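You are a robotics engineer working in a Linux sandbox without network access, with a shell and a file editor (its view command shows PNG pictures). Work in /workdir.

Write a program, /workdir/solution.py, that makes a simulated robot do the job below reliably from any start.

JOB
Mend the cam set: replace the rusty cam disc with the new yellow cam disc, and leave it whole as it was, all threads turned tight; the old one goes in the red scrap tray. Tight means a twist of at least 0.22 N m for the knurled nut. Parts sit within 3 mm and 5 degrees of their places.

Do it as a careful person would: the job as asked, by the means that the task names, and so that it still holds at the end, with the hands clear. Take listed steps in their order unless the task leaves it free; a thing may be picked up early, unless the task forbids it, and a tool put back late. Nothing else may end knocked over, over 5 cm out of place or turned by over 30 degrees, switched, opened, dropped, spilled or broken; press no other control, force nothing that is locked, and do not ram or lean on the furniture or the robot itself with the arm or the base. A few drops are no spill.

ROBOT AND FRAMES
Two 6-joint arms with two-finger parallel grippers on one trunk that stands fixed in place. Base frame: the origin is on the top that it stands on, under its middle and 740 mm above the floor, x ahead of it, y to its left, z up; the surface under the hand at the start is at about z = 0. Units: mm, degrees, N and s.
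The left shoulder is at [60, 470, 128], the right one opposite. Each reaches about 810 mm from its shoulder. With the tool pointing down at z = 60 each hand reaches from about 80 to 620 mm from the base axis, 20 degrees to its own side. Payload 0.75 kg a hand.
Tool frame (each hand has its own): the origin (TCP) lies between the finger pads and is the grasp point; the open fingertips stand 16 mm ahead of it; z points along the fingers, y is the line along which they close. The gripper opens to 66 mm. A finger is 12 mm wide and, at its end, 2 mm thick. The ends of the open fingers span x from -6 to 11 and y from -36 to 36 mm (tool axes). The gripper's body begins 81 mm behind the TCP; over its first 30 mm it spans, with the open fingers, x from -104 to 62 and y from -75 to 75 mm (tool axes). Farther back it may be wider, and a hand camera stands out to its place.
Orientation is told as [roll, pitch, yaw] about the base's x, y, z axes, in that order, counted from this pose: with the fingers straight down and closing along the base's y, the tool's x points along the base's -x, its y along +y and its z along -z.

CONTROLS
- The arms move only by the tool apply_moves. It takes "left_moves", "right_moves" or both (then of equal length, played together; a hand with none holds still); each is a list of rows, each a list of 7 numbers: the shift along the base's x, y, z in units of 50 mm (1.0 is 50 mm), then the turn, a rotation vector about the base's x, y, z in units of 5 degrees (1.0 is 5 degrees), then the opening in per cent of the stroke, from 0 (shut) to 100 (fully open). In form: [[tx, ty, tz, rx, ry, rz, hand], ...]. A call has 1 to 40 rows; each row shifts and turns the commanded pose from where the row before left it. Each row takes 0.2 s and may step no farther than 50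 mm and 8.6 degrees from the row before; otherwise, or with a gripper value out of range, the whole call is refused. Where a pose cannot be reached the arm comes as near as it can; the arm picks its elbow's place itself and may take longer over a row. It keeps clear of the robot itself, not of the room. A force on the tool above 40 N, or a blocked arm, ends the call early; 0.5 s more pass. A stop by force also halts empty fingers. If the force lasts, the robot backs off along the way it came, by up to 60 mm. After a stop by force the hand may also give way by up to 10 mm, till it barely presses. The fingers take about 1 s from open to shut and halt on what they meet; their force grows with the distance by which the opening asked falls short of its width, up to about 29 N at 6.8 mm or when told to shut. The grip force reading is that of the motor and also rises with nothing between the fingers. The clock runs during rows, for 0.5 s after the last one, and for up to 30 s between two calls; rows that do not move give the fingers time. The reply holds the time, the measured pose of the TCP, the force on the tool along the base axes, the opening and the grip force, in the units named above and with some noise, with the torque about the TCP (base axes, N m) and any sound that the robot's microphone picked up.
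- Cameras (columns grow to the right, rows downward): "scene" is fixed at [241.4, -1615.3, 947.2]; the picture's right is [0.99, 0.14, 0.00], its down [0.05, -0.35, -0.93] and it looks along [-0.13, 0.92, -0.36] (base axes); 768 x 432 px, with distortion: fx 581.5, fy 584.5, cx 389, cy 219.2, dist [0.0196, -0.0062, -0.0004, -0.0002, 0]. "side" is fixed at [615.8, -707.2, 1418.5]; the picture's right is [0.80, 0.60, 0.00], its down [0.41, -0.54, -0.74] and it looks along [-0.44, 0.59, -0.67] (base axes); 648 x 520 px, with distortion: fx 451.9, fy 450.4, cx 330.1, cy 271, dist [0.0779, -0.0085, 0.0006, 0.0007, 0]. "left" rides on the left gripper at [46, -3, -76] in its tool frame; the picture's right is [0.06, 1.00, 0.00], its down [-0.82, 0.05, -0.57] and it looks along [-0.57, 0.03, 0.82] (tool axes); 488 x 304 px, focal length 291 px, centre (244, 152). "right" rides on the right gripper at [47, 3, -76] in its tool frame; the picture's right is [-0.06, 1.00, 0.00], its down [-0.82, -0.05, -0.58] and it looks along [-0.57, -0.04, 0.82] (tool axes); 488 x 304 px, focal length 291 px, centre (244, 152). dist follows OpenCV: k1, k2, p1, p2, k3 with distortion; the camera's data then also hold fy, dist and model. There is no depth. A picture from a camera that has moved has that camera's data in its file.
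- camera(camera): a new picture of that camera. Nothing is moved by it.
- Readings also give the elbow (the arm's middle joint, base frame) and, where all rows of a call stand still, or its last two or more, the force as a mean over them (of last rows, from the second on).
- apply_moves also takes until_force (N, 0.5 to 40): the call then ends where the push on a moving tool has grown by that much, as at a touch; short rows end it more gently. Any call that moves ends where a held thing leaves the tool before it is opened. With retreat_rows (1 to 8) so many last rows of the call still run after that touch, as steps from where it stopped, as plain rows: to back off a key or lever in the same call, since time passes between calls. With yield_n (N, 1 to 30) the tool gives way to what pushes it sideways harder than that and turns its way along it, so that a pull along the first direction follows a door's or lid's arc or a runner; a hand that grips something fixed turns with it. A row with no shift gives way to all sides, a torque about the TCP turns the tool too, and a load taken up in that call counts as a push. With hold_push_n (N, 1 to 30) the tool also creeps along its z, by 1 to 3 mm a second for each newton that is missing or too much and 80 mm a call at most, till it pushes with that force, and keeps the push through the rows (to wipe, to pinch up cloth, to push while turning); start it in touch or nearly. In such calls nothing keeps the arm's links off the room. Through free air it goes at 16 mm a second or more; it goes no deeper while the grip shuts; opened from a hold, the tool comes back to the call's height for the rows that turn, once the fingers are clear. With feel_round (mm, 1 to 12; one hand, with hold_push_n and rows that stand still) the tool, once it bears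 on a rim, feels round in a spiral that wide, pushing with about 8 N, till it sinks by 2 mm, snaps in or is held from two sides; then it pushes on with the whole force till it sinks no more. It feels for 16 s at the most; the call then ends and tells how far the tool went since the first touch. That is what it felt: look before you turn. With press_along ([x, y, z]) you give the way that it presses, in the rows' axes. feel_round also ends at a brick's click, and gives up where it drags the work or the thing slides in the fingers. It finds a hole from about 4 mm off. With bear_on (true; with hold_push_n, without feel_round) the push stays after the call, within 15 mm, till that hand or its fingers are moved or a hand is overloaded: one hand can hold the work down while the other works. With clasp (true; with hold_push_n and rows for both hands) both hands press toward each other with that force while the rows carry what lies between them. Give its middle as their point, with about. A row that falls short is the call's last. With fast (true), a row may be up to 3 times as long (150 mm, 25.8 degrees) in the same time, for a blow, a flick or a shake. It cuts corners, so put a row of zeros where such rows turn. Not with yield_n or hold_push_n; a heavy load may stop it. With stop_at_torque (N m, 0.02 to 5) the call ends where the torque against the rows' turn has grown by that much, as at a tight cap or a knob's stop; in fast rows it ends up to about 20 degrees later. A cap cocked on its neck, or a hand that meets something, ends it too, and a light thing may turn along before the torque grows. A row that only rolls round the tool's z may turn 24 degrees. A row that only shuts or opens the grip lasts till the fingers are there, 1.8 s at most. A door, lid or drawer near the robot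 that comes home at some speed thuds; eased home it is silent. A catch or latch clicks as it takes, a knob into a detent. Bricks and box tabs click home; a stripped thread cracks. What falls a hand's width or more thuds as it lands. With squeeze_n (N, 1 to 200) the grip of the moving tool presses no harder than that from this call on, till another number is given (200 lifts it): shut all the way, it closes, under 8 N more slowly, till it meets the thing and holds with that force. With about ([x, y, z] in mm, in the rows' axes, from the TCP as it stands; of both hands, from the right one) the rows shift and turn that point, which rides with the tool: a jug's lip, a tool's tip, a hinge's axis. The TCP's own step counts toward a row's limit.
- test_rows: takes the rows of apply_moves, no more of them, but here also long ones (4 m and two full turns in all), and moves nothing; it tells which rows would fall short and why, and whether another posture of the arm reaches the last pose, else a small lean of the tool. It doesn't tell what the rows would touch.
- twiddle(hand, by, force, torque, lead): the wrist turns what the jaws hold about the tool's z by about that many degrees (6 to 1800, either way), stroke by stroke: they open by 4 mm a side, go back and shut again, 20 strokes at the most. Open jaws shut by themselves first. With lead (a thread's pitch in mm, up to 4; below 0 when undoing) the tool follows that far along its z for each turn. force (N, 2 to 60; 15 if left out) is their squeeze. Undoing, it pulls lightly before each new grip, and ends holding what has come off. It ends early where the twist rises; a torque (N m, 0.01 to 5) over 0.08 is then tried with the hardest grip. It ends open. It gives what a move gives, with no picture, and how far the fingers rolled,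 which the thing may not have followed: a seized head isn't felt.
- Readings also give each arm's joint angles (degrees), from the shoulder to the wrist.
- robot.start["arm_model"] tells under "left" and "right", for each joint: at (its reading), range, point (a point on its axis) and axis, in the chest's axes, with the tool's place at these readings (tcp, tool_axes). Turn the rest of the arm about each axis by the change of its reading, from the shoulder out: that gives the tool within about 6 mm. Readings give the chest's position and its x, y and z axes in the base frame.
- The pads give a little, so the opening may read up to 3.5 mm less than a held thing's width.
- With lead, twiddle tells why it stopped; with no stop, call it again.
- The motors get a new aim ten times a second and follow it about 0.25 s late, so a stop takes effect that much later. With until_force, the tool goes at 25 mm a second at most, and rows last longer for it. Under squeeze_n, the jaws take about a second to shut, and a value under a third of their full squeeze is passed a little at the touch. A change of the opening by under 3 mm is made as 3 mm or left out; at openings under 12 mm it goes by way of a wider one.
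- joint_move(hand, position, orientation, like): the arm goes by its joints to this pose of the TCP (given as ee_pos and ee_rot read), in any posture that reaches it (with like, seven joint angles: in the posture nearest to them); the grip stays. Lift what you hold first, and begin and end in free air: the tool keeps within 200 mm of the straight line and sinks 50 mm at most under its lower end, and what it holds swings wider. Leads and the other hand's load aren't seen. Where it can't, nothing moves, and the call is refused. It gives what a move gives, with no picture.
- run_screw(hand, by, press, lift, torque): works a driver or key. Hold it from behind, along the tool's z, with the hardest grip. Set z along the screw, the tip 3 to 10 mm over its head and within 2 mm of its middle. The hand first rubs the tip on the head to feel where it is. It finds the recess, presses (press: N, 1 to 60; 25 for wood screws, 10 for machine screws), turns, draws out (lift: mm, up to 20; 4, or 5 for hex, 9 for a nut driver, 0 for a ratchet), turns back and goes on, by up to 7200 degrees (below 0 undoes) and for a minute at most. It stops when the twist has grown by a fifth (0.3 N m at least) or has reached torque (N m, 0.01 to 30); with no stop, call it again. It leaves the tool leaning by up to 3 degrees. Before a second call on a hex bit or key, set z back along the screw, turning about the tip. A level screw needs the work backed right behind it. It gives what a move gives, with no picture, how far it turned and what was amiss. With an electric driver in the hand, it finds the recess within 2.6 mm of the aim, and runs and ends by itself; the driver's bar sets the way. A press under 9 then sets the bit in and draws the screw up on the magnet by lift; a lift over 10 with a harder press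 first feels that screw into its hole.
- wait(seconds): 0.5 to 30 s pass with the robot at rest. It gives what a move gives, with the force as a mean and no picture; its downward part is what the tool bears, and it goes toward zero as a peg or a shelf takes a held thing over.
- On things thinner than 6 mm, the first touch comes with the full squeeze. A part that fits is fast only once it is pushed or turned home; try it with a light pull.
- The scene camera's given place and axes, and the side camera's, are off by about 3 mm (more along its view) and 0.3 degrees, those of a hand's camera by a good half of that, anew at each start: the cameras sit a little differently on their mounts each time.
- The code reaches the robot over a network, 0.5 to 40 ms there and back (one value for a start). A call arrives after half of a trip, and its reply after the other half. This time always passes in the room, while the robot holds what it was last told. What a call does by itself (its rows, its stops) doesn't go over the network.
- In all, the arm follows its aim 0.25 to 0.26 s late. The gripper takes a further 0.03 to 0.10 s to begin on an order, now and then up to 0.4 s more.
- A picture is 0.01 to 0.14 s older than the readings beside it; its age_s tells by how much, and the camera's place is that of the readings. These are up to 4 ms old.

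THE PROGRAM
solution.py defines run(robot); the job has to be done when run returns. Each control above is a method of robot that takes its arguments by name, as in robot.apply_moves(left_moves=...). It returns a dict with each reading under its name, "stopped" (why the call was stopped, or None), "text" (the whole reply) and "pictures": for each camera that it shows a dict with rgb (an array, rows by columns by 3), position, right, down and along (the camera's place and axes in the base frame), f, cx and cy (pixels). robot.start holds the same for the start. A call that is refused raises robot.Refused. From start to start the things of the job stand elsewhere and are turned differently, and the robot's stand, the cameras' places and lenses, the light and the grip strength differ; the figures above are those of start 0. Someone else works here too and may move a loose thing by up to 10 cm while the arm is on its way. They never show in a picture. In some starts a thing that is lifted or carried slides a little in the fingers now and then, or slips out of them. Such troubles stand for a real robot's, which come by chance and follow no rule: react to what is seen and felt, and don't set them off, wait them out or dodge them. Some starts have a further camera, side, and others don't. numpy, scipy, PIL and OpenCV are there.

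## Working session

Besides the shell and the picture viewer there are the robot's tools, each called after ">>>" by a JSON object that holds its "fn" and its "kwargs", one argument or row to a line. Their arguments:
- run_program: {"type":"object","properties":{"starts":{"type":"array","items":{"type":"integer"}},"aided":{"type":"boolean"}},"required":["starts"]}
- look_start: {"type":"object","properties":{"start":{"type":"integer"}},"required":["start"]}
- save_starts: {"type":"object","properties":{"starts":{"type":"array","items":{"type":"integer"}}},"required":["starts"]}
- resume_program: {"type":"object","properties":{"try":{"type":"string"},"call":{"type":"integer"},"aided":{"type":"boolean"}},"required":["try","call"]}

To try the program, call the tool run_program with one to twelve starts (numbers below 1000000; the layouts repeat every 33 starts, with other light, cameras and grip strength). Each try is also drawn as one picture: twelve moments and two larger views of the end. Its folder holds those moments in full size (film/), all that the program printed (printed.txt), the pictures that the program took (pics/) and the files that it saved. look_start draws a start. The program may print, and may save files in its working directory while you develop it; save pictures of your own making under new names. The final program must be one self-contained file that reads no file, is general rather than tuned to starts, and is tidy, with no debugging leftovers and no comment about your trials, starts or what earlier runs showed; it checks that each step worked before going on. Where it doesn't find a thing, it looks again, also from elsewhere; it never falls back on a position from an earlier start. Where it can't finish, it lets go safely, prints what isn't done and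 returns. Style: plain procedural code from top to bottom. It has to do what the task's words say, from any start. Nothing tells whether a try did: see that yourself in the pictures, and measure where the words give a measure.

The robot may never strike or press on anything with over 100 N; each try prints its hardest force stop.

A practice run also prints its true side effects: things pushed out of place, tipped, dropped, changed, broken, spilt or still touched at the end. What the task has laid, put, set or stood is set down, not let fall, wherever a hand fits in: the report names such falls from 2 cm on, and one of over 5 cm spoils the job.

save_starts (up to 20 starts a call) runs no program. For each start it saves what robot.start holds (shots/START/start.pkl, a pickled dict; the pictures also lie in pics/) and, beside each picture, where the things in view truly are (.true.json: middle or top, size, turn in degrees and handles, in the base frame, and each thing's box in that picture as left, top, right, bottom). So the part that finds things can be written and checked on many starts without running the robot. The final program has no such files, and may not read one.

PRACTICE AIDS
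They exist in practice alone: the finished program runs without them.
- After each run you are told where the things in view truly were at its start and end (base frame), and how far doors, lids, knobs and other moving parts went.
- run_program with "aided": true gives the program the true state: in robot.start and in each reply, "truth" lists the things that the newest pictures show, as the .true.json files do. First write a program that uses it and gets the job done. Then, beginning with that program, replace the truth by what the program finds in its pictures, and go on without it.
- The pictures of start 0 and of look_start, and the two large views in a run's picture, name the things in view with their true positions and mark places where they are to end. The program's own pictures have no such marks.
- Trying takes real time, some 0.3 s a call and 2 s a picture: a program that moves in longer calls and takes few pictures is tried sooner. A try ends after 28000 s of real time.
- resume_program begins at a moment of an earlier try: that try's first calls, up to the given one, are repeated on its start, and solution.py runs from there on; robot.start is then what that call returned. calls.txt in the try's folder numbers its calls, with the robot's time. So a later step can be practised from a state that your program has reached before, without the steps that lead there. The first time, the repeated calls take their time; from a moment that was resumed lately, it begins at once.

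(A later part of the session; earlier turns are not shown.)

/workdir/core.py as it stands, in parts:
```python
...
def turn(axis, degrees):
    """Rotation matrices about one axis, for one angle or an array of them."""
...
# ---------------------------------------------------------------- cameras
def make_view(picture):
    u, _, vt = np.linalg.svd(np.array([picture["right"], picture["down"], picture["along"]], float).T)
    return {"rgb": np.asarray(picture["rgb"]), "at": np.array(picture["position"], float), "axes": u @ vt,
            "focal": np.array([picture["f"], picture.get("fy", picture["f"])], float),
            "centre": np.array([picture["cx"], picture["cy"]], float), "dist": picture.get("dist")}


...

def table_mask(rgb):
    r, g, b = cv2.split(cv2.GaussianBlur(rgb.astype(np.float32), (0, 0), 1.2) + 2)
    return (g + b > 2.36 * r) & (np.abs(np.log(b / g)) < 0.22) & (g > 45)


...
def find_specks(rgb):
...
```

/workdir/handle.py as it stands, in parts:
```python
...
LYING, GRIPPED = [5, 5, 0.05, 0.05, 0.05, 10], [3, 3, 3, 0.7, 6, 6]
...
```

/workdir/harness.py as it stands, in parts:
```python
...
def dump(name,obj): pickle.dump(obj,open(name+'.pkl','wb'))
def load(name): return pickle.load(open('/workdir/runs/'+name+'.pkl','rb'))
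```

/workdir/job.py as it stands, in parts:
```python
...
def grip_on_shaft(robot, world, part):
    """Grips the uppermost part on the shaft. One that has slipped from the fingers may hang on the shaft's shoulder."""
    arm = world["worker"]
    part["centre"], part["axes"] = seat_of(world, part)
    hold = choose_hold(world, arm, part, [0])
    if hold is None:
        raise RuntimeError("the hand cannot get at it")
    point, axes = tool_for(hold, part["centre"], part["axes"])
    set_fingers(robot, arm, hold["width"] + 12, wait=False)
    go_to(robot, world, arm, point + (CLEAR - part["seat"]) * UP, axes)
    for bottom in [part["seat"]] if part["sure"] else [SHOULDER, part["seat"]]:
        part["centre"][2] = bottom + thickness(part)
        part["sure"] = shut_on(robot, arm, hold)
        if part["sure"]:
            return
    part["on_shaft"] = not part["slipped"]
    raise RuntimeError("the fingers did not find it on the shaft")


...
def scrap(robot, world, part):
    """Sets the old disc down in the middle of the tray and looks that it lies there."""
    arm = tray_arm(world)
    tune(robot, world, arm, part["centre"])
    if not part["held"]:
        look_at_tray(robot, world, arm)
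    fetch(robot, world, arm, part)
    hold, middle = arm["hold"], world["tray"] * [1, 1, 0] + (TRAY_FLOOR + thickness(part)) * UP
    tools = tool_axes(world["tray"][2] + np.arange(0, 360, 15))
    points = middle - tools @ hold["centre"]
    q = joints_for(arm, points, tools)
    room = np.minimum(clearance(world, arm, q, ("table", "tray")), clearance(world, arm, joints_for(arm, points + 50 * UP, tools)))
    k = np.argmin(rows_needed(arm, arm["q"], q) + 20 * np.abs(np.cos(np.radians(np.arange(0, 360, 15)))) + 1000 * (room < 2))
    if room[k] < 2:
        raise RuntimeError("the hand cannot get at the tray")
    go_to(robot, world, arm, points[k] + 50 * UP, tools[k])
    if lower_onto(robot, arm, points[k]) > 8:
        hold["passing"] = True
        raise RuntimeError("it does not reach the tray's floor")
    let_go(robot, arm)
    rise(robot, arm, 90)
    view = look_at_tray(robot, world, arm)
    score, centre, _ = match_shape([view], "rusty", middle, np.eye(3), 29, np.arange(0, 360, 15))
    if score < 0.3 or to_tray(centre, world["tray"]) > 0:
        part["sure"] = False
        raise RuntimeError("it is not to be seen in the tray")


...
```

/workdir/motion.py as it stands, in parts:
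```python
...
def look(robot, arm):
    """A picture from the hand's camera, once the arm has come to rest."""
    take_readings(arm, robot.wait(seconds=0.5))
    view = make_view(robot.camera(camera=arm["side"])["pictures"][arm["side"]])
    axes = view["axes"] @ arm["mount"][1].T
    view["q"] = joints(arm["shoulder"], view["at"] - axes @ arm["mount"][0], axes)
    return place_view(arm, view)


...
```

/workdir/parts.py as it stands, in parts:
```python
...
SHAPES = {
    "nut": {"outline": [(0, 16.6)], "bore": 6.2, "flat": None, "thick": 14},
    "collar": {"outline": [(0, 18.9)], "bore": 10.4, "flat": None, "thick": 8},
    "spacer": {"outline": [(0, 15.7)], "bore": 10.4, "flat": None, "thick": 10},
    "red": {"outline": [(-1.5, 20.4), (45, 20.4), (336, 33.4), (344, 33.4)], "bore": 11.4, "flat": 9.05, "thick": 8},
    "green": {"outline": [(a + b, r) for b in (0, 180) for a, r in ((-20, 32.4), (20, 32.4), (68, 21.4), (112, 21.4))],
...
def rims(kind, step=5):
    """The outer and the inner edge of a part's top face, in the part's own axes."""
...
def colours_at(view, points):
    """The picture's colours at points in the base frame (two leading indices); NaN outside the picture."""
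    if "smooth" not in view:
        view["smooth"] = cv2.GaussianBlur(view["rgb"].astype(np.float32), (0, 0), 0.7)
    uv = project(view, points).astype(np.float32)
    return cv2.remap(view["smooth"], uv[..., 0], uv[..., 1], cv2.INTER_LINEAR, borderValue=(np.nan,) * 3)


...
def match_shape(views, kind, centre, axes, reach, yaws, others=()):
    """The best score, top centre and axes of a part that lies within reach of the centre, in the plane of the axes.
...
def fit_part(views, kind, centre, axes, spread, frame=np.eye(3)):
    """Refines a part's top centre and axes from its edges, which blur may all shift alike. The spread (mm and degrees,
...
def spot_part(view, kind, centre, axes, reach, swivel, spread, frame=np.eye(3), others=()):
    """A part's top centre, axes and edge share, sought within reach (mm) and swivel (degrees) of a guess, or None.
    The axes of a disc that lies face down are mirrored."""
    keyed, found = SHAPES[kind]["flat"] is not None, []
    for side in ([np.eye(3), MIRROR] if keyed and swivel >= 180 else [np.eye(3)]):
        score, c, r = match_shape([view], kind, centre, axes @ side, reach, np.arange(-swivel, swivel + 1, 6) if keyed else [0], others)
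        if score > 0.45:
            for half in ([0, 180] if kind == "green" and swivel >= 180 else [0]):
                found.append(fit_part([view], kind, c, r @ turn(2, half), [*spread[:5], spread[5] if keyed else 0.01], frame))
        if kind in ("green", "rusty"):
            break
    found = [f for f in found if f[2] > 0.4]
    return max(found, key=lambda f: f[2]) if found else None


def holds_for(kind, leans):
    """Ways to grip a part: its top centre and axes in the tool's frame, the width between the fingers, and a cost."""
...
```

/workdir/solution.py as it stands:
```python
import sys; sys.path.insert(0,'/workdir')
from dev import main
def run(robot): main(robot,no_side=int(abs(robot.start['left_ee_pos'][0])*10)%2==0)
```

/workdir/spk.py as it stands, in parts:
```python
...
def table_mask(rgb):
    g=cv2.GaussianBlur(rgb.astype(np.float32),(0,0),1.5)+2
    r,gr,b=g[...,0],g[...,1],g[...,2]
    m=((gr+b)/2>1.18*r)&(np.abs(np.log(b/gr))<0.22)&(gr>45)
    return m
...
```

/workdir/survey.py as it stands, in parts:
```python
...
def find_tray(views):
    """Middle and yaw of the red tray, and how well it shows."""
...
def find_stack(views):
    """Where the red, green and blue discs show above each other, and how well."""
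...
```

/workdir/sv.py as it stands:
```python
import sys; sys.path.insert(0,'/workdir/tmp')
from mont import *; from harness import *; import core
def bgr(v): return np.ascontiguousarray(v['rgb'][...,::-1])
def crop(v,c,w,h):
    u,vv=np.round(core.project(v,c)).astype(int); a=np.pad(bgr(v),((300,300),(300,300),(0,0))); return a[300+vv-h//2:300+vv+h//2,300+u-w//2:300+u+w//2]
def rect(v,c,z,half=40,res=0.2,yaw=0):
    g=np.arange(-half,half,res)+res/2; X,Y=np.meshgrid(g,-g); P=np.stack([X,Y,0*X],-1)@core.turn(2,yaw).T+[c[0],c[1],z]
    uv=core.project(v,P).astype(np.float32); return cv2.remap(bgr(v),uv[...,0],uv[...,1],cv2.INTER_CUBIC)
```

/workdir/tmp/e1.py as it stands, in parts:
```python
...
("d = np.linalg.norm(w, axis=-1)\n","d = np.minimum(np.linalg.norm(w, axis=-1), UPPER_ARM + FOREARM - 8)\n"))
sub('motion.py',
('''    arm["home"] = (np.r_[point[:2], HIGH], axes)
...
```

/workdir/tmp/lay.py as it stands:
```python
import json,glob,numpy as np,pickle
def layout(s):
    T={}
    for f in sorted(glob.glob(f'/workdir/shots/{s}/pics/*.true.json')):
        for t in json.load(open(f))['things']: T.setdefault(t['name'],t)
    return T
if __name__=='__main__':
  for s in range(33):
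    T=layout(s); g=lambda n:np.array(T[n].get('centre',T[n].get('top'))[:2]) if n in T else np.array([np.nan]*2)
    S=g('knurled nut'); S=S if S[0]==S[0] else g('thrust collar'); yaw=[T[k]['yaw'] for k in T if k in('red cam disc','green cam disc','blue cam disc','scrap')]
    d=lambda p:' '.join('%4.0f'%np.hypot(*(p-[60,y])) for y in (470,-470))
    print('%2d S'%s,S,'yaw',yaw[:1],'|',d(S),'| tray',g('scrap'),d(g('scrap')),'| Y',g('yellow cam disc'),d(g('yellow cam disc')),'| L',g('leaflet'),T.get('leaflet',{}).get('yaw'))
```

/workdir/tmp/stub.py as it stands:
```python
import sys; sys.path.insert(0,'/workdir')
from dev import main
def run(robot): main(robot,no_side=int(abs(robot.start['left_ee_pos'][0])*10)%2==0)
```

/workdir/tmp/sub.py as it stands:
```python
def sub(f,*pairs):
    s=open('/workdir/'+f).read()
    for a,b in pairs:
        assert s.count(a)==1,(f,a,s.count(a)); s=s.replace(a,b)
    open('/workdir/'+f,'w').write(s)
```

```bash
cd /workdir; grep -A16 "screw on the nut" runs/035_start225/log.txt | cut -c1-160; grep "r10" runs/035_start225/log.txt; grep -A10 "put on the yellow" runs/035_start200/log.txt | cut -c1-160;  grep -A26 "put on the lower" runs/035_start202/log.txt | cut -c1-160; cat tmp/v.py
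```

```text
== 16 screw on the nut call 318 t=402.6
    spot_part #38 nut r14 d=[-0.41 -0.34  0.  ] yaw=-0.0 tilt=0.0 q=0.84
    shut_on True w=34.2 op=32.6 d=[-0.84  1.11  0.09]
    spot_part #39 nut r10 None
knurled nut: it sits badly in the hand
    feel_down f=5 h=-0.4 xy=[-1.05 -1.37]
    spot_part #40 nut r14 d=[-0.76 -2.61  0.  ] yaw=-0.0 tilt=0.0 q=1.00
    park left at [352.29 203.66]
    spot_part #41 nut r14 d=[-0.07  0.18  0.  ] yaw=-0.0 tilt=0.0 q=0.94
    shut_on True w=34.2 op=32.6 d=[ 0.09  0.74 -1.18]
    spot_part #42 nut r10 None
knurled nut: it sits badly in the hand
    feel_down f=5 h=-1.2 xy=[-2.68  0.13]
    spot_part #43 nut r14 d=[-2.5  -1.01  0.  ] yaw=0.0 tilt=0.0 q=0.94
    park left at [352.02 202.16]
    spot_part #44 nut r14 d=[0.3  0.02 0.  ] yaw=-0.0 tilt=0.0 q=0.97
    shut_on True w=34.2 op=32.6 d=[-1.61  0.88 -0.16]
    spot_part #24 yellow r10 d=[0.41 0.18 0.77] yaw=0.1 tilt=1.4 q=0.93
    spot_part #27 spacer r10 d=[ 0.48  0.08 -0.75] yaw=0.0 tilt=0.5 q=0.89
    spot_part #29 green r10 d=[ 0.42  0.11 -0.45] yaw=-3.4 tilt=0.2 q=0.98
    spot_part #32 spacer r10 d=[-0.5   0.82 -1.1 ] yaw=-0.0 tilt=0.2 q=0.98
    spot_part #34 red r10 d=[-0.52  0.57  1.17] yaw=-0.8 tilt=1.1 q=0.99
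    spot_part #37 collar r10 d=[-0.6   0.75  0.55] yaw=-0.0 tilt=0.2 q=0.84
    spot_part #39 nut r10 None
    spot_part #42 nut r10 None
    spot_part #45 nut r10 None
    spot_part #48 nut r10 None
    spot_part #51 nut r10 None
    spot_part #54 nut r10 None
    spot_part #57 nut r10 None
== 10 put on the yellow cam disc call 175 t=247.5
    spot_part #21 yellow r14 d=[-0.08  0.18 -0.01] yaw=0.4 tilt=0.0 q=0.96
    shut_on True w=51.7 op=50.2 d=[-0.13  1.45 -0.62]
    spot_part #22 yellow r10 d=[-0.31 -0.63  0.78] yaw=1.1 tilt=0.7 q=0.88
    feel_down f=9 h=38.9 xy=[-0.77  0.67]
    feel_down f=9 h=38.1 xy=[-0.87  1.37]
    spot_part #23 yellow r10 d=[-0.58  2.31  6.46] yaw=-1.0 tilt=24.1 q=0.94
yellow cam disc: it sits badly in the hand
    feel_down f=5 h=4.0 xy=[-0.54 -0.62]
    feel_down f=8 h=4.0 xy=[-0.65 -0.44]
    spot_part #24 yellow r14 d=[-1.06 -0.68 -0.02] yaw=2.0 tilt=0.0 q=0.76
== 11 put on the lower spacer call 216 t=293.2
    spot_part #24 spacer r14 d=[ 0.26  0.28 -0.  ] yaw=-0.0 tilt=0.0 q=0.92
    shut_on True w=32.4 op=30.4 d=[-0.2  -0.   -0.86]
    spot_part #25 spacer r10 d=[-0.49 -0.35  2.07] yaw=-0.0 tilt=1.0 q=0.89
    feel_down f=9 h=38.4 xy=[-0.05  0.23]
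    feel_down f=9 h=35.9 xy=[-0.28  0.35]
    spot_part #26 spacer r10 d=[ 0.66  0.96 -1.25] yaw=-0.1 tilt=4.9 q=0.83
    feel_down f=9 h=33.7 xy=[0.36 1.32]
    feel_down f=9 h=33.6 xy=[0.36 1.32]
    spot_part #27 spacer r10 d=[-0.06 -0.11  0.34] yaw=-0.0 tilt=4.1 q=0.91
    feel_down f=9 h=33.4 xy=[0.03 0.88]
    feel_down f=9 h=33.1 xy=[-0.1  0.8]
    spot_part #28 spacer r10 d=[-0.05 -0.05  0.13] yaw=-0.0 tilt=3.3 q=0.89
    feel_down f=9 h=33.9 xy=[0.39 1.17]
    feel_down f=9 h=33.7 xy=[0.37 1.07]
lower spacer: it does not go down to its seat
    feel_down f=5 h=0.1 xy=[ 1.96 -2.47]
    spot_part #29 spacer r14 d=[ 1.26 -2.76 -0.  ] yaw=0.0 tilt=0.0 q=0.96
    park right at [275.29 -92.49]
    spot_part #30 spacer r14 d=[ 0.05 -0.1  -0.  ] yaw=0.0 tilt=0.0 q=0.98
    shut_on True w=32.4 op=30.4 d=[-0.45 -0.71 -0.82]
    spot_part #31 spacer r10 d=[-0.23  0.21  2.11] yaw=-0.0 tilt=1.2 q=0.84
    feel_down f=9 h=1.0 xy=[-0.41 -0.49]
== 12 put on the green cam disc call 288 t=367.8
    spot_part #32 green r14 d=[-0.15 -0.   -0.01] yaw=0.4 tilt=0.0 q=0.98
    shut_on True w=43.8 op=43.2 d=[-0.01 -0.69 -0.22]
    spot_part #33 green r10 d=[-0.14 -0.95 -0.67] yaw=-4.4 tilt=0.7 q=0.89
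import sys; sys.path.insert(0,'/workdir')
from sv import *
run=sys.argv[1]; V=load(run+'/views'); ims=[]
for k in sys.argv[2:]:
    im=bgr(V[int(k)]).copy(); cv2.putText(im,'#%s n%d'%(k,V[int(k)]['n']),(4,16),0,0.55,(0,255,255),1); ims.append(im)
while len(ims)%3 and len(ims)>3: ims.append(0*ims[0])
cv2.imwrite('tmp/o.png',np.vstack([np.hstack(ims[i:i+3]) for i in range(0,len(ims),3)]))
```

```bash
cd /workdir && python tmp/v.py 035_start225 37 38 39 && python - <<'E'
import sys; sys.path.insert(0,'/workdir')
from harness import *
from job import *
V=load('035_start225/views'); v=V[39]; hold={k:x[0] for k,x in holds_for('nut',[0]).items()}
p,ax=v['tool']; c=p+ax@hold['centre']; A=ax@TOOL_DOWN
s,c2,_=match_shape([v],'nut',c,A,10,[0]); print(s,c2-c)
o,i=rims('nut',30); print(colours_at(v,c+np.array([(o+i)/2])@A.T)[0].round())
r=fit_part([v],'nut',c,A,GRIPPED[:4]+[1.5,.01],ax); print(r[0]-c,r[2])
E
```

```text
0.1761794090270996 [-0.7 -0.8  0. ]
[[58. 58. 56.]
 [56. 56. 56.]
 [55. 55. 54.]
 [48. 47. 47.]
 [47. 47. 47.]
 [48. 47. 48.]
 [53. 52. 52.]
 [52. 51. 50.]
 [49. 49. 48.]
 [50. 49. 49.]
 [59. 58. 56.]
 [62. 61. 59.]]
[-0.51 -0.45 -0.68] 0.75
```

View /workdir/tmp/o.png

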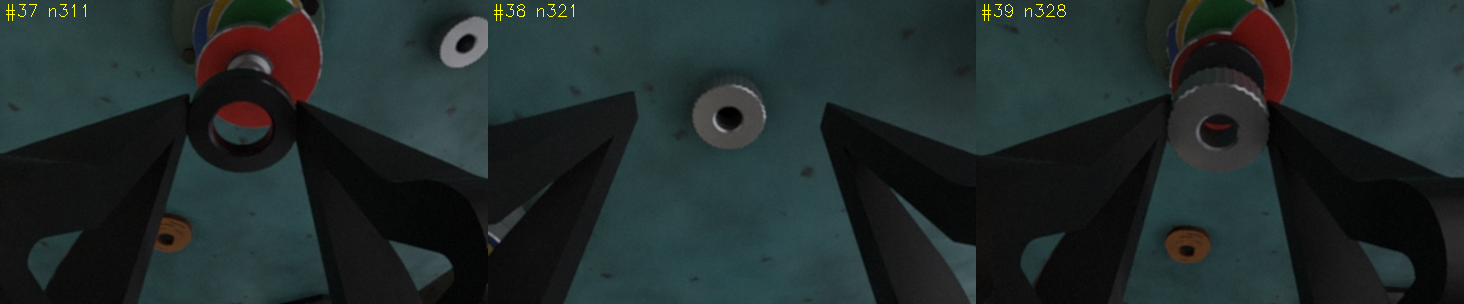

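```bash
cd /workdir && cat > tmp/scores.py <<'E'
import sys,glob,re,pickle,os; sys.path.insert(0,'/workdir')
from harness import *
from job import *
C=[]
for f in sorted(glob.glob('runs/0[23][0-9]_start*/views.pkl')):
    run=f.split('/')[1]
    if int(run[:3])<25 or not os.path.exists(f'runs/{run}/log.txt'): continue
    V=load(run+'/views'); 
    if len(V)<38: continue
    tab={s:np.median([np.median(v['rgb'][table_mask(v['rgb'])],axis=0) for v in V[:8] if v['side']==s],axis=0) for s in('left','right')}
    seen=set()
    for m in re.finditer(r'spot_part #(\d+) (\w+) r(10|14) (None|d=)',open(f'runs/{run}/log.txt').read()):
        k,kind,r=int(m[1]),m[2],m[3]
        if (m[4]=='None' and r!='10') or (kind,r) in seen: continue
        seen.add((kind,r)); v=V[k]; p,ax=v['tool']; h={a:x[0] for a,x in holds_for(kind,[0]).items()}
        c=p+ax@[2,0,h['centre'][2]] if r=='10' else np.r_[(p-14*ax[:,0])[:2],SHAPES[kind]['thick']]
        A=turn(2,0); s,c,A=match_shape([v],kind,c,A,14,np.arange(0,360,10) if SHAPES[kind]['flat'] else [0])
        C.append(dict(run=run,k=k,kind=kind,r=r,view={a:b for a,b in v.items() if a!='smooth'},c=c,A=A,s=s,tab=tab[v['side']],own=np.median(v['rgb'][table_mask(v['rgb'])],axis=0),frac=table_mask(v['rgb']).mean()))
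pickle.dump(C,open('tmp/cases.pkl','wb'))
E
python tmp/scores.py; python - <<'E'
import pickle,sys; sys.path.insert(0,'/workdir')
from job import *
np.set_printoptions(precision=2,suppress=True,linewidth=200)
C=pickle.load(open('tmp/cases.pkl','rb')); print(len(C))
for kind in SHAPES:
    for r in('10','14'):
        s=sorted(c['s'] for c in C if c['kind']==kind and c['r']==r)
        if s: print(kind,r,len(s),np.array(s[:5]),'med %.2f'%np.median(s))
T=np.array(list({c['run']:c['tab'] for c in C}.values())); print('table G',np.percentile(T[:,1],[0,5,25,50,75,95,100]),'r/g',np.percentile(T[:,0]/T[:,1],[0,5,50,95,100]),'b/g',np.percentile(T[:,2]/T[:,1],[0,5,50,95,100]))
for kind in('nut','collar'):
  for r in('10','14'):
    o,i=rims(kind,30); X=np.array([(np.nanmedian(colours_at(c['view'],c['c']+np.array([(o+i)/2]))),c['tab'][1],c['own'][1],np.percentile(c['view']['rgb'][200:260,20:90],70)) for c in C if c['kind']==kind and c['r']==r])
    print(kind,r,'abs',np.percentile(X[:,0],[0,5,50,95,100]),'/tab',np.percentile(X[:,0]/X[:,1],[0,5,50,95,100]),'/own',np.percentile(X[:,0]/X[:,2],[0,5,50,95,100]),'finger/own',np.percentile(X[:,3]/X[:,2],[0,50,100]),'own',np.percentile(X[:,2],[0,5,50,95,100]))
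E
```

```text
607
nut 10 46 [0.18 0.45 0.5  0.5  0.55] med 0.69
nut 14 47 [0.59 0.65 0.66 0.67 0.69] med 0.79
collar 10 46 [0.57 0.57 0.58 0.58 0.58] med 0.64
collar 14 47 [0.55 0.63 0.67 0.69 0.73] med 0.78
spacer 10 47 [0.48 0.49 0.5  0.52 0.53] med 0.60
spacer 14 47 [0.62 0.65 0.65 0.65 0.65] med 0.70
red 10 46 [0.8  0.81 0.82 0.82 0.82] med 0.85
red 14 47 [0.89 0.9  0.9  0.9  0.91] med 0.92
green 10 46 [0.8  0.81 0.81 0.82 0.82] med 0.84
green 14 47 [0.87 0.88 0.88 0.89 0.89] med 0.92
yellow 10 47 [0.79 0.81 0.81 0.82 0.82] med 0.86
yellow 14 47 [0.57 0.71 0.9  0.9  0.9 ] med 0.92
rusty 14 47 [0.62 0.66 0.68 0.75 0.79] med 0.86
table G [ 64.5   86.65 104.25 112.5  120.75 130.45 134.  ] r/g [0.62 0.63 0.66 0.71 0.73] b/g [0.98 0.99 1.03 1.07 1.11]
nut 10 abs [ 51.26  72.61  93.22 120.1  149.03] /tab [0.67 0.69 0.85 1.   1.33] /own [0.74 0.77 0.88 1.01 1.33] finger/own [0.22 0.48 2.12] own [ 62.    85.75 107.   127.75 130.  ]
nut 14 abs [ 74.59  99.31 128.94 154.58 163.81] /tab [0.94 0.98 1.12 1.34 1.36] /own [0.98 1.07 1.21 1.34 1.42] finger/own [0.29 0.56 1.97] own [ 63.   77.6 109.  125.1 139. ]
collar 10 abs [16.31 23.7  36.32 53.59 58.47] /tab [0.22 0.25 0.3  0.44 0.5 ] /own [0.23 0.25 0.31 0.41 0.46] finger/own [0.22 0.75 2.09] own [ 66.    92.25 109.   139.25 142.  ]
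collar 14 abs [25.49 32.34 45.25 55.5  65.29] /tab [0.31 0.35 0.4  0.47 0.5 ] /own [0.35 0.37 0.43 0.48 0.51] finger/own [0.33 0.54 1.17] own [ 69.   83.6 106.  123.8 138. ]
```

```bash
cd /workdir && python - <<'E'
import sys; sys.path.insert(0,'tmp')
from sub import sub
sub('core.py',
('''def table_mask(rgb):''','''def table_mask(rgb, darkest=45):'''),
('''(g > 45)
''','''(g > darkest)


def even_out(rgb):
    """Sets a picture's brightness and colour cast by those of the table in it."""
    table = table_mask(rgb, 28)
    gain = TABLE_COLOUR / np.median(rgb[table], axis=0) if table.mean() > 0.05 else 1.0
    return np.clip(np.round(rgb * gain), 0, 255).astype(np.uint8)
'''),
('''cameras
def make_view''','''cameras
TABLE_COLOUR = np.array([74.0, 112.0, 115.0])


def make_view'''))
sub('motion.py',
('''    axes = view["axes"] @ arm["mount"][1].T
''','''    view["rgb"] = even_out(view["rgb"])
    axes = view["axes"] @ arm["mount"][1].T
'''))
sub('parts.py',('if score > 0.45:','if score > (0.45 if swivel >= 180 else 0.28):'))
E
cat > tmp/scores2.py <<'E'
import pickle,sys; sys.path.insert(0,'/workdir')
from job import *
np.set_printoptions(precision=2,suppress=True,linewidth=200)
C=pickle.load(open('tmp/cases.pkl','rb'))
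print('table frac',np.percentile([c['frac'] for c in C],[0,1,5,50]))
G=[]
for c in C:
    v=dict(c['view'],rgb=even_out(c['view']['rgb'])); G.append(np.median(c['view']['rgb'][table_mask(c['view']['rgb'],28)],axis=0)/c['tab'])
    c['s2']=match_shape([v],c['kind'],c['c'],c['A'],6,[0])[0]
    sp=LYING[:5]+[5 if SHAPES[c['kind']]['flat'] else .01] if c['r']=='14' else [3,3,3,1.5,1.5,6 if SHAPES[c['kind']]['flat'] else .01]
    a=fit_part([dict(c['view'])],c['kind'],c['c'],c['A'],sp); b=fit_part([v],c['kind'],c['c'],c['A'],sp); c['q']=a[2]; c['q2']=b[2]; c['d']=np.linalg.norm((a[0]-b[0])[:2])
G=np.array(G); print('own/run',np.percentile(G[:,1],[0,1,50,99,100]),np.percentile(G[:,0]/G[:,1],[0,1,50,99,100]),np.percentile(G[:,2]/G[:,1],[0,1,50,99,100]))
for kind in SHAPES:
    for r in('10','14'):
        L=[c for c in C if c['kind']==kind and c['r']==r]; f=lambda k:np.sort([c[k] for c in L])
        if L: print(kind,r,f('s')[:2],'->',f('s2')[:2],'q',f('q')[:2],'->',f('q2')[:2],'d',f('d')[-2:])
E
python tmp/scores2.py
python - <<'E'
import glob,re,collections
for b in('025','028','030','033','035'):
    n=0;out=[]
    for f in sorted(glob.glob(f'/workdir/runs/{b}_start*/log.txt')):
        t=open(f).read()
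        for m in re.finditer(r'spot_part #\d+ (\w+) r10 d=\[(.*?)\].*?tilt=([\d.]+) q=([\d.]+)\n((?:    feel_down f=9.*\n)+)',t):
            n+=1; hs=re.findall(r'h=([-\d.]+)',m[5])
            if len(hs)>1 or abs(float(hs[0]))>2.5: out.append(f.split('/')[3][9:]+' '+m[1][:3]+' '+'/'.join(hs))
    print(b,n,out)
E
```

```text
table frac [0.28 0.29 0.34 0.51]
own/run [0.7  0.77 0.94 1.16 1.36] [0.91 0.93 0.99 1.08 1.12] [0.96 0.98 1.   1.01 1.02]
nut 10 [0.18 0.45] -> [0.57 0.58] q [0.65 0.65] -> [0.62 0.65] d [0.31 0.33]
nut 14 [0.59 0.65] -> [0.68 0.68] q [0.69 0.69] -> [0.7  0.71] d [0.13 0.14]
collar 10 [0.57 0.57] -> [0.58 0.58] q [0.81 0.82] -> [0.82 0.84] d [0.09 0.09]
collar 14 [0.55 0.63] -> [0.63 0.68] q [0.82 0.82] -> [0.82 0.84] d [0.09 0.12]
spacer 10 [0.48 0.49] -> [0.49 0.49] q [0.79 0.8 ] -> [0.8 0.8] d [0.11 0.12]
spacer 14 [0.62 0.65] -> [0.61 0.65] q [0.85 0.87] -> [0.87 0.89] d [0.14 0.21]
red 10 [0.8  0.81] -> [0.8 0.8] q [0.89 0.94] -> [0.89 0.94] d [0.04 0.04]
red 14 [0.89 0.9 ] -> [0.88 0.88] q [0.95 0.96] -> [0.96 0.96] d [0.05 0.05]
green 10 [0.8  0.81] -> [0.79 0.8 ] q [0.86 0.86] -> [0.86 0.86] d [0.04 0.04]
green 14 [0.87 0.88] -> [0.88 0.89] q [0.91 0.92] -> [0.91 0.94] d [0.05 0.06]
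yellow 10 [0.79 0.81] -> [0.8 0.8] q [0.88 0.9 ] -> [0.88 0.88] d [0.04 0.06]
yellow 14 [0.57 0.71] -> [0.57 0.9 ] q [0.3  0.88] -> [0.3  0.88] d [0.15 0.2 ]
rusty 14 [0.62 0.66] -> [0.64 0.7 ] q [0.7  0.74] -> [0.72 0.74] d [0.06 0.08]
025 88 ['68 spa 2.7/1.6', '68 red 8.3', '78 yel 43.9', '78 yel 44.9', '78 yel 44.8', '78 yel 43.9', '78 yel 45.1', '78 yel 47.8', '78 yel 44.9', '78 spa 16.0/10.0', '79 spa 37.5', '86 yel 45.5', '86 yel 45.1', '86 spa 36.4', '91 yel 44.6', '91 yel 45.4', '91 gre 25.7', '92 spa 35.4', '92 red 6.5', '93 spa 18.3', '93 col 2.6', '97 yel 40.0/39.9']
028 77 ['100 spa 17.8/17.7', '100 spa 16.1', '100 spa 15.8/15.8', '100 red 8.3/2.6/2.1', '110 spa 17.1/10.9/2.7/2.3', '118 red 9.1/5.1/5.0', '129 spa 39.6/3.0/2.0', '129 red 6.9/6.4']
030 28 ['153 spa 35.9/9.1/8.0', '153 spa 19.7/5.3/4.8', '153 spa 20.8/2.3', '153 col 3.4/1.4', '160 spa 18.5/7.1/5.3', '160 spa 18.0/8.9/6.6']
033 60 ['179 spa 22.4/22.0', '179 spa 14.8/13.7', '181 spa 17.3/13.9/9.7/0.9', '190 spa 22.3', '190 spa 21.3/-0.1', '191 spa 35.5/1.2', '191 spa 18.0', '191 spa 14.0/1.3', '193 spa 17.0/-0.6', '193 red 9.3/-0.1', '197 spa 16.9/-0.1']
035 65 ['199 red 8.0/-0.2', '200 yel 38.9/38.1', '202 spa 38.4/35.9', '202 spa 33.7/33.6', '202 spa 33.4/33.1', '202 spa 33.9/33.7']
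```

```bash
cd /workdir && python - <<'E'
import sys; sys.path.insert(0,'tmp')
from sub import sub
sub('job.py',
('''may hang on the shaft's shoulder."""''','''may hang on or just under its shoulder."""'''),
('''    for bottom in [part["seat"]] if part["sure"] else [SHOULDER, part["seat"]]:
''','''    hanging = [bottom for bottom in (SHOULDER, SHOULDER - 9) if bottom > part["seat"] + 5 and not part["sure"]]
    for bottom in hanging + [part["seat"]]:
'''))
E
cat > tmp/chk.py <<'E'
import sys,glob,re,pickle,os; sys.path.insert(0,'/workdir'); sys.path.insert(0,'/workdir/tmp')
from harness import *
from job import *
from lay import layout
X=[]
for f in sorted(glob.glob('runs/0[23][0-9]_start*/log.txt')):
    run=f.split('/')[1]
    if int(run[:3])<25: continue
    m=re.findall(r'match_shape #(\d+) rusty ([\d.]+) \[(.*?)\]',open(f).read())
    if not m: continue
    v=load(run+'/views')[int(m[-1][0])]; c=np.array(m[-1][2].split(),float); v2=dict(v,rgb=even_out(v['rgb']),trust=1.)
    X.append((float(m[-1][1]),match_shape([v2],'rusty',c,np.eye(3),12,np.arange(0,360,15))[0],find_tray([dict(v,trust=1.)])[2],find_tray([v2])[2],len(find_specks(v['rgb'])),len(find_specks(v2['rgb']))))
print(np.sort(X,axis=0)[[0,1,2,len(X)//2]])
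for gain in (0.5,1,1.4):
    E=[]
    for s in range(0,33,1):
        st=pickle.load(open(f'shots/{s}/start.pkl','rb')); T=layout(s)
        V=[dict(make_view(p),trust=.3 if n in('left','right') else 1.) for n,p in st['pictures'].items() if n!='side']
        for v in V: v['rgb']=np.clip(v['rgb']*gain,0,255).astype(np.uint8)
        E.append(np.linalg.norm(find_stack(V)[0][:2]-T['knurled nut']['centre'][:2]))
    print(gain,np.sort(E)[-6:].round())
print(np.sort([[np.median(p['rgb'][table_mask(p['rgb'],28)][:,1]),table_mask(p['rgb'],28).mean()] for s in range(33) for p in [pickle.load(open(f'shots/{s}/start.pkl','rb'))['pictures']['scene']]],axis=0)[[0,1,16,-2,-1]])
E
timeout 560 python tmp/chk.py
```

```text
[[ 0.37  0.39  0.81  0.81 10.   14.  ]
 [ 0.39  0.39  0.81  0.81 15.   15.  ]
 [ 0.43  0.39  0.81  0.81 16.   16.  ]
 [ 0.57  0.48  0.83  0.84 25.   25.  ]]
0.5 [ 28.  29.  32.  32. 357. 455.]
1 [ 27.  27.  28.  29.  34. 357.]
1.4 [ 28.  28.  28.  29.  34. 357.]
[[ 76.     0.06]
 [ 87.     0.07]
 [106.     0.17]
 [128.     0.42]
 [130.     0.44]]
```

```bash
cd /workdir && sed -i 's/if score < 0.3 or to_tray/if score < 0.25 or to_tray/' job.py && cp tmp/stub.py solution.py; mkdir -p bak/v4; cp {core,parts,room,motion,survey,handle,job}.py bak/v4/
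```

```text
(no output)
```

>>> {"fn": "run_program", "kwargs": {
  "starts": [225,237,242,246,248,249,250,251,254,257,260,261]
}}

```text
start 225: the program ran to its end; ended at 613 s after 458 calls; force stops 0; side effects: none; picture: runs/036_start225/film.png
truly, at the start (base frame, mm): blue cam disc middle [326.0, 78.0, 34.0], turned -94.0 degrees; yellow cam disc middle [470.0, 64.0, 4.0], turned 108.0 degrees; green cam disc middle [320.0, 73.0, 70.0], turned -94.0 degrees; red cam disc middle [316.0, 70.0, 88.0], turned -94.0 degrees; thrust collar middle [320.0, 73.0, 96.0], turned -94.0 degrees; knurled nut middle [320.0, 73.0, 107.0], turned -94.0 degrees; rusty cam disc middle [319.0, 66.0, 52.0], turned -94.0 degrees; scrap top [310.0, -197.0, 4.0], turned -94.0 degrees; red scrap tray middle [310.0, -197.0, 15.0], turned -94.0 degrees; leaflet middle [684.0, 49.0, 133.0], turned -94.0 degrees
truly, at the end (base frame, mm): blue cam disc middle [326.0, 78.0, 34.0], turned -94.0 degrees; yellow cam disc middle [319.0, 67.0, 52.0], turned -94.0 degrees; green cam disc middle [320.0, 73.0, 70.0], turned -95.0 degrees; red cam disc middle [315.0, 71.0, 88.0], turned -94.0 degrees; knurled nut middle [320.0, 73.0, 107.0], turned 71.0 degrees; rusty cam disc middle [323.0, -194.0, 8.0], turned -8.0 degrees; scrap top [310.0, -197.0, 4.0], turned -94.0 degrees; red scrap tray middle [310.0, -197.0, 15.0], turned -94.0 degrees
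knurled nut: stopped in row 3 (left hand): the held thing left the tool; the commanded pose is now the measured one
== END ok True False calls 458 t 613.0 pics 54 real 1095

start 237: the program ran to its end; ended at 591 s after 431 calls; force stops 0; side effects: none; picture: runs/036_start237/film.png
truly, at the start (base frame, mm): blue cam disc middle [99.0, -104.0, 34.0], turned 84.0 degrees; yellow cam disc middle [125.0, -220.0, 4.0], turned -92.0 degrees; green cam disc middle [105.0, -99.0, 70.0], turned 84.0 degrees; red cam disc middle [109.0, -97.0, 88.0], turned 84.0 degrees; thrust collar middle [105.0, -99.0, 96.0], turned 84.0 degrees; knurled nut middle [105.0, -99.0, 107.0], turned 84.0 degrees; rusty cam disc middle [106.0, -93.0, 52.0], turned 84.0 degrees; scrap top [124.0, 170.0, 4.0], turned 84.0 degrees
truly, at the end (base frame, mm): blue cam disc middle [99.0, -104.0, 34.0], turned 84.0 degrees; yellow cam disc middle [106.0, -92.0, 52.0], turned 83.0 degrees; green cam disc middle [105.0, -99.0, 70.0], turned 83.0 degrees; red cam disc middle [110.0, -97.0, 88.0], turned 82.0 degrees; thrust collar middle [105.0, -99.0, 96.0], turned 83.0 degrees; knurled nut middle [105.0, -99.0, 107.0], turned 89.0 degrees; rusty cam disc middle [113.0, 161.0, 8.0], turned 174.0 degrees; scrap top [124.0, 170.0, 4.0], turned 84.0 degrees
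== END ok True False calls 431 t 591.3 pics 50 real 1094

start 242: the program ran to its end; ended at 572 s after 423 calls; force stops 0; side effects: none; picture: runs/036_start242/film.png
truly, at the start (base frame, mm): blue cam disc middle [98.0, -105.0, 34.0], turned 92.0 degrees; yellow cam disc middle [193.0, -252.0, 4.0], turned 51.0 degrees; green cam disc middle [104.0, -99.0, 70.0], turned 92.0 degrees; red cam disc middle [107.0, -96.0, 88.0], turned 92.0 degrees; thrust collar middle [104.0, -99.0, 96.0], turned 92.0 degrees; knurled nut middle [104.0, -99.0, 107.0], turned 92.0 degrees; rusty cam disc middle [103.0, -93.0, 52.0], turned 92.0 degrees; scrap top [85.0, 171.0, 4.0], turned 92.0 degrees
truly, at the end (base frame, mm): blue cam disc middle [98.0, -105.0, 34.0], turned 92.0 degrees; yellow cam disc middle [103.0, -93.0, 52.0], turned 94.0 degrees; green cam disc middle [104.0, -99.0, 70.0], turned 93.0 degrees; red cam disc middle [107.0, -96.0, 88.0], turned 93.0 degrees; thrust collar middle [104.0, -99.0, 96.0], turned 90.0 degrees; knurled nut middle [104.0, -99.0, 107.0], turned -38.0 degrees; rusty cam disc middle [77.0, 166.0, 8.0], turned -169.0 degrees; scrap top [85.0, 171.0, 4.0], turned 92.0 degrees
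== END ok True True calls 423 t 572.2 pics 50 real 1068

start 246: the program ran to its end; ended at 576 s after 413 calls; force stops 0; side effects: none; picture: runs/036_start246/film.png
truly, at the start (base frame, mm): blue cam disc middle [106.0, -125.0, 34.0], turned 84.0 degrees; cam spacer middle [112.0, -121.0, 43.0], turned 84.0 degrees; yellow cam disc middle [16.0, -172.0, 4.0], turned 6.0 degrees; green cam disc middle [112.0, -121.0, 70.0], turned 84.0 degrees; red cam disc middle [117.0, -118.0, 88.0], turned 84.0 degrees; thrust collar middle [112.0, -121.0, 96.0], turned 84.0 degrees; knurled nut middle [112.0, -121.0, 107.0], turned 84.0 degrees; rusty cam disc middle [113.0, -114.0, 52.0], turned 84.0 degrees; scrap top [132.0, 149.0, 4.0], turned 84.0 degrees
truly, at the end (base frame, mm): blue cam disc middle [106.0, -125.0, 34.0], turned 84.0 degrees; cam spacer middle [112.0, -121.0, 43.0], turned 83.0 degrees; yellow cam disc middle [113.0, -114.0, 52.0], turned 84.0 degrees; green cam disc middle [113.0, -120.0, 70.0], turned 84.0 degrees; red cam disc middle [117.0, -118.0, 88.0], turned 84.0 degrees; thrust collar middle [112.0, -121.0, 96.0], turned 84.0 degrees; knurled nut middle [112.0, -121.0, 107.0], turned 89.0 degrees; rusty cam disc middle [121.0, 146.0, 8.0], turned 176.0 degrees; scrap top [132.0, 149.0, 4.0], turned 84.0 degrees
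== END ok True False calls 413 t 576.1 pics 50 real 1073

start 248: the program ran to its end; ended at 614 s after 447 calls; force stops 0; side effects: none; picture: runs/036_start248/film.png
truly, at the start (base frame, mm): blue cam disc middle [103.0, -87.0, 34.0], turned 94.0 degrees; cam spacer middle [108.0, -81.0, 43.0], turned 94.0 degrees; yellow cam disc middle [143.0, -257.0, 4.0], turned -56.0 degrees; green cam disc middle [108.0, -81.0, 70.0], turned 94.0 degrees; red cam disc middle [112.0, -78.0, 88.0], turned 94.0 degrees; thrust collar middle [108.0, -81.0, 96.0], turned 94.0 degrees; knurled nut middle [108.0, -81.0, 107.0], turned 94.0 degrees; rusty cam disc middle [107.0, -74.0, 52.0], turned 94.0 degrees; scrap top [81.0, 188.0, 4.0], turned 94.0 degrees
truly, at the end (base frame, mm): blue cam disc middle [103.0, -87.0, 34.0], turned 94.0 degrees; cam spacer middle [108.0, -81.0, 43.0], turned 93.0 degrees; yellow cam disc middle [107.0, -74.0, 52.0], turned 95.0 degrees; green cam disc middle [108.0, -81.0, 70.0], turned 95.0 degrees; red cam disc middle [112.0, -78.0, 88.0], turned 93.0 degrees; thrust collar middle [108.0, -81.0, 96.0], turned 92.0 degrees; knurled nut middle [108.0, -81.0, 107.0], turned 70.0 degrees; rusty cam disc middle [92.0, 181.0, 8.0], turned -5.0 degrees; scrap top [81.0, 188.0, 4.0], turned 94.0 degrees
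rusty cam disc: stopped in row 6 (right hand): the held thing left the tool; the commanded pose is now the measured one
== END ok True True calls 447 t 613.9 pics 51 real 1128

start 249: the program ran to its end; ended at 606 s after 452 calls; force stops 0; side effects: none; picture: runs/036_start249/film.png
truly, at the start (base frame, mm): blue cam disc middle [98.0, -105.0, 34.0], turned 88.0 degrees; yellow cam disc middle [198.0, -267.0, 4.0], turned -93.0 degrees; green cam disc middle [103.0, -100.0, 70.0], turned 88.0 degrees; red cam disc middle [107.0, -97.0, 88.0], turned 88.0 degrees; thrust collar middle [103.0, -100.0, 96.0], turned 88.0 degrees; knurled nut middle [103.0, -100.0, 107.0], turned 88.0 degrees; rusty cam disc middle [104.0, -93.0, 52.0], turned 88.0 degrees; scrap top [103.0, 170.0, 4.0], turned 88.0 degrees
truly, at the end (base frame, mm): blue cam disc middle [98.0, -105.0, 34.0], turned 88.0 degrees; yellow cam disc middle [103.0, -93.0, 52.0], turned 89.0 degrees; green cam disc middle [103.0, -100.0, 70.0], turned 87.0 degrees; red cam disc middle [107.0, -97.0, 88.0], turned 88.0 degrees; thrust collar middle [103.0, -100.0, 96.0], turned 90.0 degrees; knurled nut middle [103.0, -100.0, 107.0], turned -111.0 degrees; rusty cam disc middle [95.0, 165.0, 8.0], turned 179.0 degrees; scrap top [103.0, 170.0, 4.0], turned 88.0 degrees
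yellow cam disc: it does not lie true
== END ok True False calls 452 t 606.3 pics 51 real 1130

start 250: the program ran to its end; ended at 631 s after 458 calls; force stops 0; side effects: none; picture: runs/036_start250/film.png
truly, at the start (base frame, mm): blue cam disc middle [137.0, 0.0, 34.0], turned 50.0 degrees; yellow cam disc middle [196.0, -217.0, 4.0], turned -109.0 degrees; green cam disc middle [145.0, 0.0, 70.0], turned 50.0 degrees; red cam disc middle [150.0, 0.0, 88.0], turned 50.0 degrees; knurled nut middle [145.0, 0.0, 107.0], turned 50.0 degrees; rusty cam disc middle [149.0, 5.0, 52.0], turned 50.0 degrees; scrap top [312.0, 212.0, 4.0], turned 50.0 degrees; red scrap tray middle [312.0, 212.0, 15.0], turned 50.0 degrees
truly, at the end (base frame, mm): blue cam disc middle [137.0, 0.0, 34.0], turned 50.0 degrees; yellow cam disc middle [149.0, 5.0, 52.0], turned 51.0 degrees; green cam disc middle [145.0, 0.0, 70.0], turned 50.0 degrees; red cam disc middle [150.0, 0.0, 88.0], turned 50.0 degrees; knurled nut middle [145.0, 0.0, 107.0], turned -106.0 degrees; rusty cam disc middle [319.0, 203.0, 8.0], turned -42.0 degrees; scrap top [312.0, 212.0, 4.0], turned 50.0 degrees; red scrap tray middle [312.0, 212.0, 15.0], turned 50.0 degrees
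red cam disc: stopped in row 3 (right hand): the held thing left the tool; the commanded pose is now the measured one
== END ok True True calls 458 t 630.8 pics 53 real 1162

start 251: the program ran to its end; ended at 606 s after 441 calls; force stops 0; side effects: none; picture: runs/036_start251/film.png
truly, at the start (base frame, mm): blue cam disc middle [290.0, -10.0, 34.0], turned 49.0 degrees; cam spacer middle [297.0, -9.0, 43.0], turned 49.0 degrees; yellow cam disc middle [184.0, -89.0, 4.0], turned -118.0 degrees; green cam disc middle [297.0, -9.0, 70.0], turned 49.0 degrees; red cam disc middle [302.0, -10.0, 88.0], turned 49.0 degrees; thrust collar middle [297.0, -9.0, 96.0], turned 49.0 degrees; knurled nut middle [297.0, -9.0, 107.0], turned 49.0 degrees; rusty cam disc middle [302.0, -5.0, 52.0], turned 49.0 degrees; scrap top [466.0, 202.0, 4.0], turned 49.0 degrees; leaflet middle [175.0, 229.0, 133.0], turned 46.0 degrees; red scrap tray middle [466.0, 202.0, 15.0], turned 49.0 degrees
truly, at the end (base frame, mm): blue cam disc middle [290.0, -10.0, 34.0], turned 49.0 degrees; cam spacer middle [297.0, -9.0, 43.0], turned 49.0 degrees; yellow cam disc middle [301.0, -5.0, 52.0], turned 49.0 degrees; green cam disc middle [297.0, -10.0, 70.0], turned 48.0 degrees; red cam disc middle [302.0, -10.0, 88.0], turned 48.0 degrees; thrust collar middle [297.0, -10.0, 96.0], turned 50.0 degrees; knurled nut middle [297.0, -9.0, 107.0], turned 13.0 degrees; rusty cam disc middle [474.0, 202.0, 8.0], turned -42.0 degrees; scrap top [466.0, 202.0, 4.0], turned 49.0 degrees; leaflet middle [175.0, 229.0, 133.0], turned 46.0 degrees; red scrap tray middle [466.0, 202.0, 15.0], turned 49.0 degrees
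== END ok True True calls 441 t 606.3 pics 50 real 1132

start 254: the program ran to its end; ended at 582 s after 437 calls; force stops 0; side effects: none; picture: runs/036_start254/film.png
truly, at the start (base frame, mm): blue cam disc middle [189.0, -153.0, 34.0], turned -49.0 degrees; yellow cam disc middle [145.0, -53.0, 4.0], turned -118.0 degrees; green cam disc middle [189.0, -161.0, 70.0], turned -49.0 degrees; red cam disc middle [188.0, -166.0, 88.0], turned -49.0 degrees; thrust collar middle [189.0, -161.0, 96.0], turned -49.0 degrees; knurled nut middle [189.0, -161.0, 107.0], turned -49.0 degrees; rusty cam disc middle [193.0, -166.0, 52.0], turned -49.0 degrees; scrap top [373.0, -359.0, 4.0], turned -49.0 degrees; red scrap tray middle [373.0, -359.0, 15.0], turned -49.0 degrees; leaflet middle [407.0, -56.0, 133.0], turned -42.0 degrees
truly, at the end (base frame, mm): blue cam disc middle [189.0, -153.0, 34.0], turned -49.0 degrees; yellow cam disc middle [193.0, -166.0, 52.0], turned -48.0 degrees; green cam disc middle [189.0, -161.0, 70.0], turned -47.0 degrees; red cam disc middle [188.0, -166.0, 88.0], turned -48.0 degrees; thrust collar middle [189.0, -162.0, 96.0], turned -50.0 degrees; knurled nut middle [189.0, -161.0, 107.0], turned -104.0 degrees; rusty cam disc middle [370.0, -359.0, 8.0], turned -133.0 degrees; scrap top [373.0, -359.0, 4.0], turned -49.0 degrees; red scrap tray middle [373.0, -359.0, 15.0], turned -49.0 degrees
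upper spacer: stopped in row 3 (right hand): the held thing left the tool; the commanded pose is now the measured one
upper spacer: stopped in row 3 (right hand): the held thing left the tool; the commanded pose is now the measured one
rusty cam disc: stopped in row 6 (right hand): the held thing left the tool; the commanded pose is now the measured one
== END ok True True calls 437 t 582.0 pics 53 real 1100

start 257: the program ran to its end; ended at 649 s after 480 calls; force stops 0; side effects: none; picture: runs/036_start257/film.png
truly, at the start (base frame, mm): blue cam disc middle [347.0, -117.0, 34.0], turned 137.0 degrees; cam spacer middle [347.0, -109.0, 43.0], turned 137.0 degrees; yellow cam disc middle [459.0, -50.0, 4.0], turned -115.0 degrees; green cam disc middle [347.0, -109.0, 70.0], turned 137.0 degrees; red cam disc middle [348.0, -104.0, 88.0], turned 137.0 degrees; thrust collar middle [347.0, -109.0, 96.0], turned 137.0 degrees; knurled nut middle [347.0, -109.0, 107.0], turned 137.0 degrees; rusty cam disc middle [342.0, -105.0, 52.0], turned 137.0 degrees; scrap top [142.0, 67.0, 4.0], turned 137.0 degrees; leaflet middle [217.0, -281.0, 133.0], turned 145.0 degrees; red scrap tray middle [142.0, 67.0, 15.0], turned 137.0 degrees
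truly, at the end (base frame, mm): blue cam disc middle [347.0, -117.0, 34.0], turned 137.0 degrees; cam spacer middle [347.0, -109.0, 43.0], turned 137.0 degrees; yellow cam disc middle [342.0, -105.0, 52.0], turned 137.0 degrees; green cam disc middle [347.0, -109.0, 70.0], turned 137.0 degrees; red cam disc middle [348.0, -104.0, 88.0], turned 137.0 degrees; thrust collar middle [347.0, -109.0, 96.0], turned 141.0 degrees; knurled nut middle [347.0, -109.0, 107.0], turned 17.0 degrees; rusty cam disc middle [147.0, 64.0, 8.0], turned 37.0 degrees; scrap top [142.0, 67.0, 4.0], turned 137.0 degrees; leaflet middle [217.0, -281.0, 133.0], turned 145.0 degrees
== END ok True False calls 480 t 649.4 pics 54 real 1217

start 260: the simulator could not run this start; take another

start 261: the program ran to its end; ended at 603 s after 433 calls; force stops 0; side effects: none; picture: runs/036_start261/film.png
truly, at the start (base frame, mm): blue cam disc middle [316.0, -63.0, 34.0], turned 136.0 degrees; cam spacer middle [316.0, -55.0, 43.0], turned 136.0 degrees; yellow cam disc middle [432.0, -87.0, 4.0], turned -53.0 degrees; green cam disc middle [316.0, -55.0, 70.0], turned 136.0 degrees; red cam disc middle [317.0, -50.0, 88.0], turned 136.0 degrees; thrust collar middle [316.0, -55.0, 96.0], turned 136.0 degrees; knurled nut middle [316.0, -55.0, 107.0], turned 136.0 degrees; rusty cam disc middle [311.0, -51.0, 52.0], turned 136.0 degrees; scrap top [116.0, 126.0, 4.0], turned 136.0 degrees; leaflet middle [163.0, -237.0, 133.0], turned 137.0 degrees; red scrap tray middle [116.0, 126.0, 15.0], turned 136.0 degrees
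truly, at the end (base frame, mm): blue cam disc middle [316.0, -63.0, 34.0], turned 136.0 degrees; cam spacer middle [316.0, -55.0, 43.0], turned 135.0 degrees; yellow cam disc middle [312.0, -51.0, 52.0], turned 137.0 degrees; green cam disc middle [316.0, -55.0, 70.0], turned 136.0 degrees; red cam disc middle [317.0, -50.0, 88.0], turned 136.0 degrees; thrust collar middle [316.0, -55.0, 96.0], turned 135.0 degrees; knurled nut middle [316.0, -55.0, 107.0], turned 24.0 degrees; rusty cam disc middle [114.0, 117.0, 8.0], turned -128.0 degrees; scrap top [116.0, 126.0, 4.0], turned 136.0 degrees; leaflet middle [163.0, -237.0, 133.0], turned 137.0 degrees
== END ok True False calls 433 t 603.2 pics 50 real 1137
```

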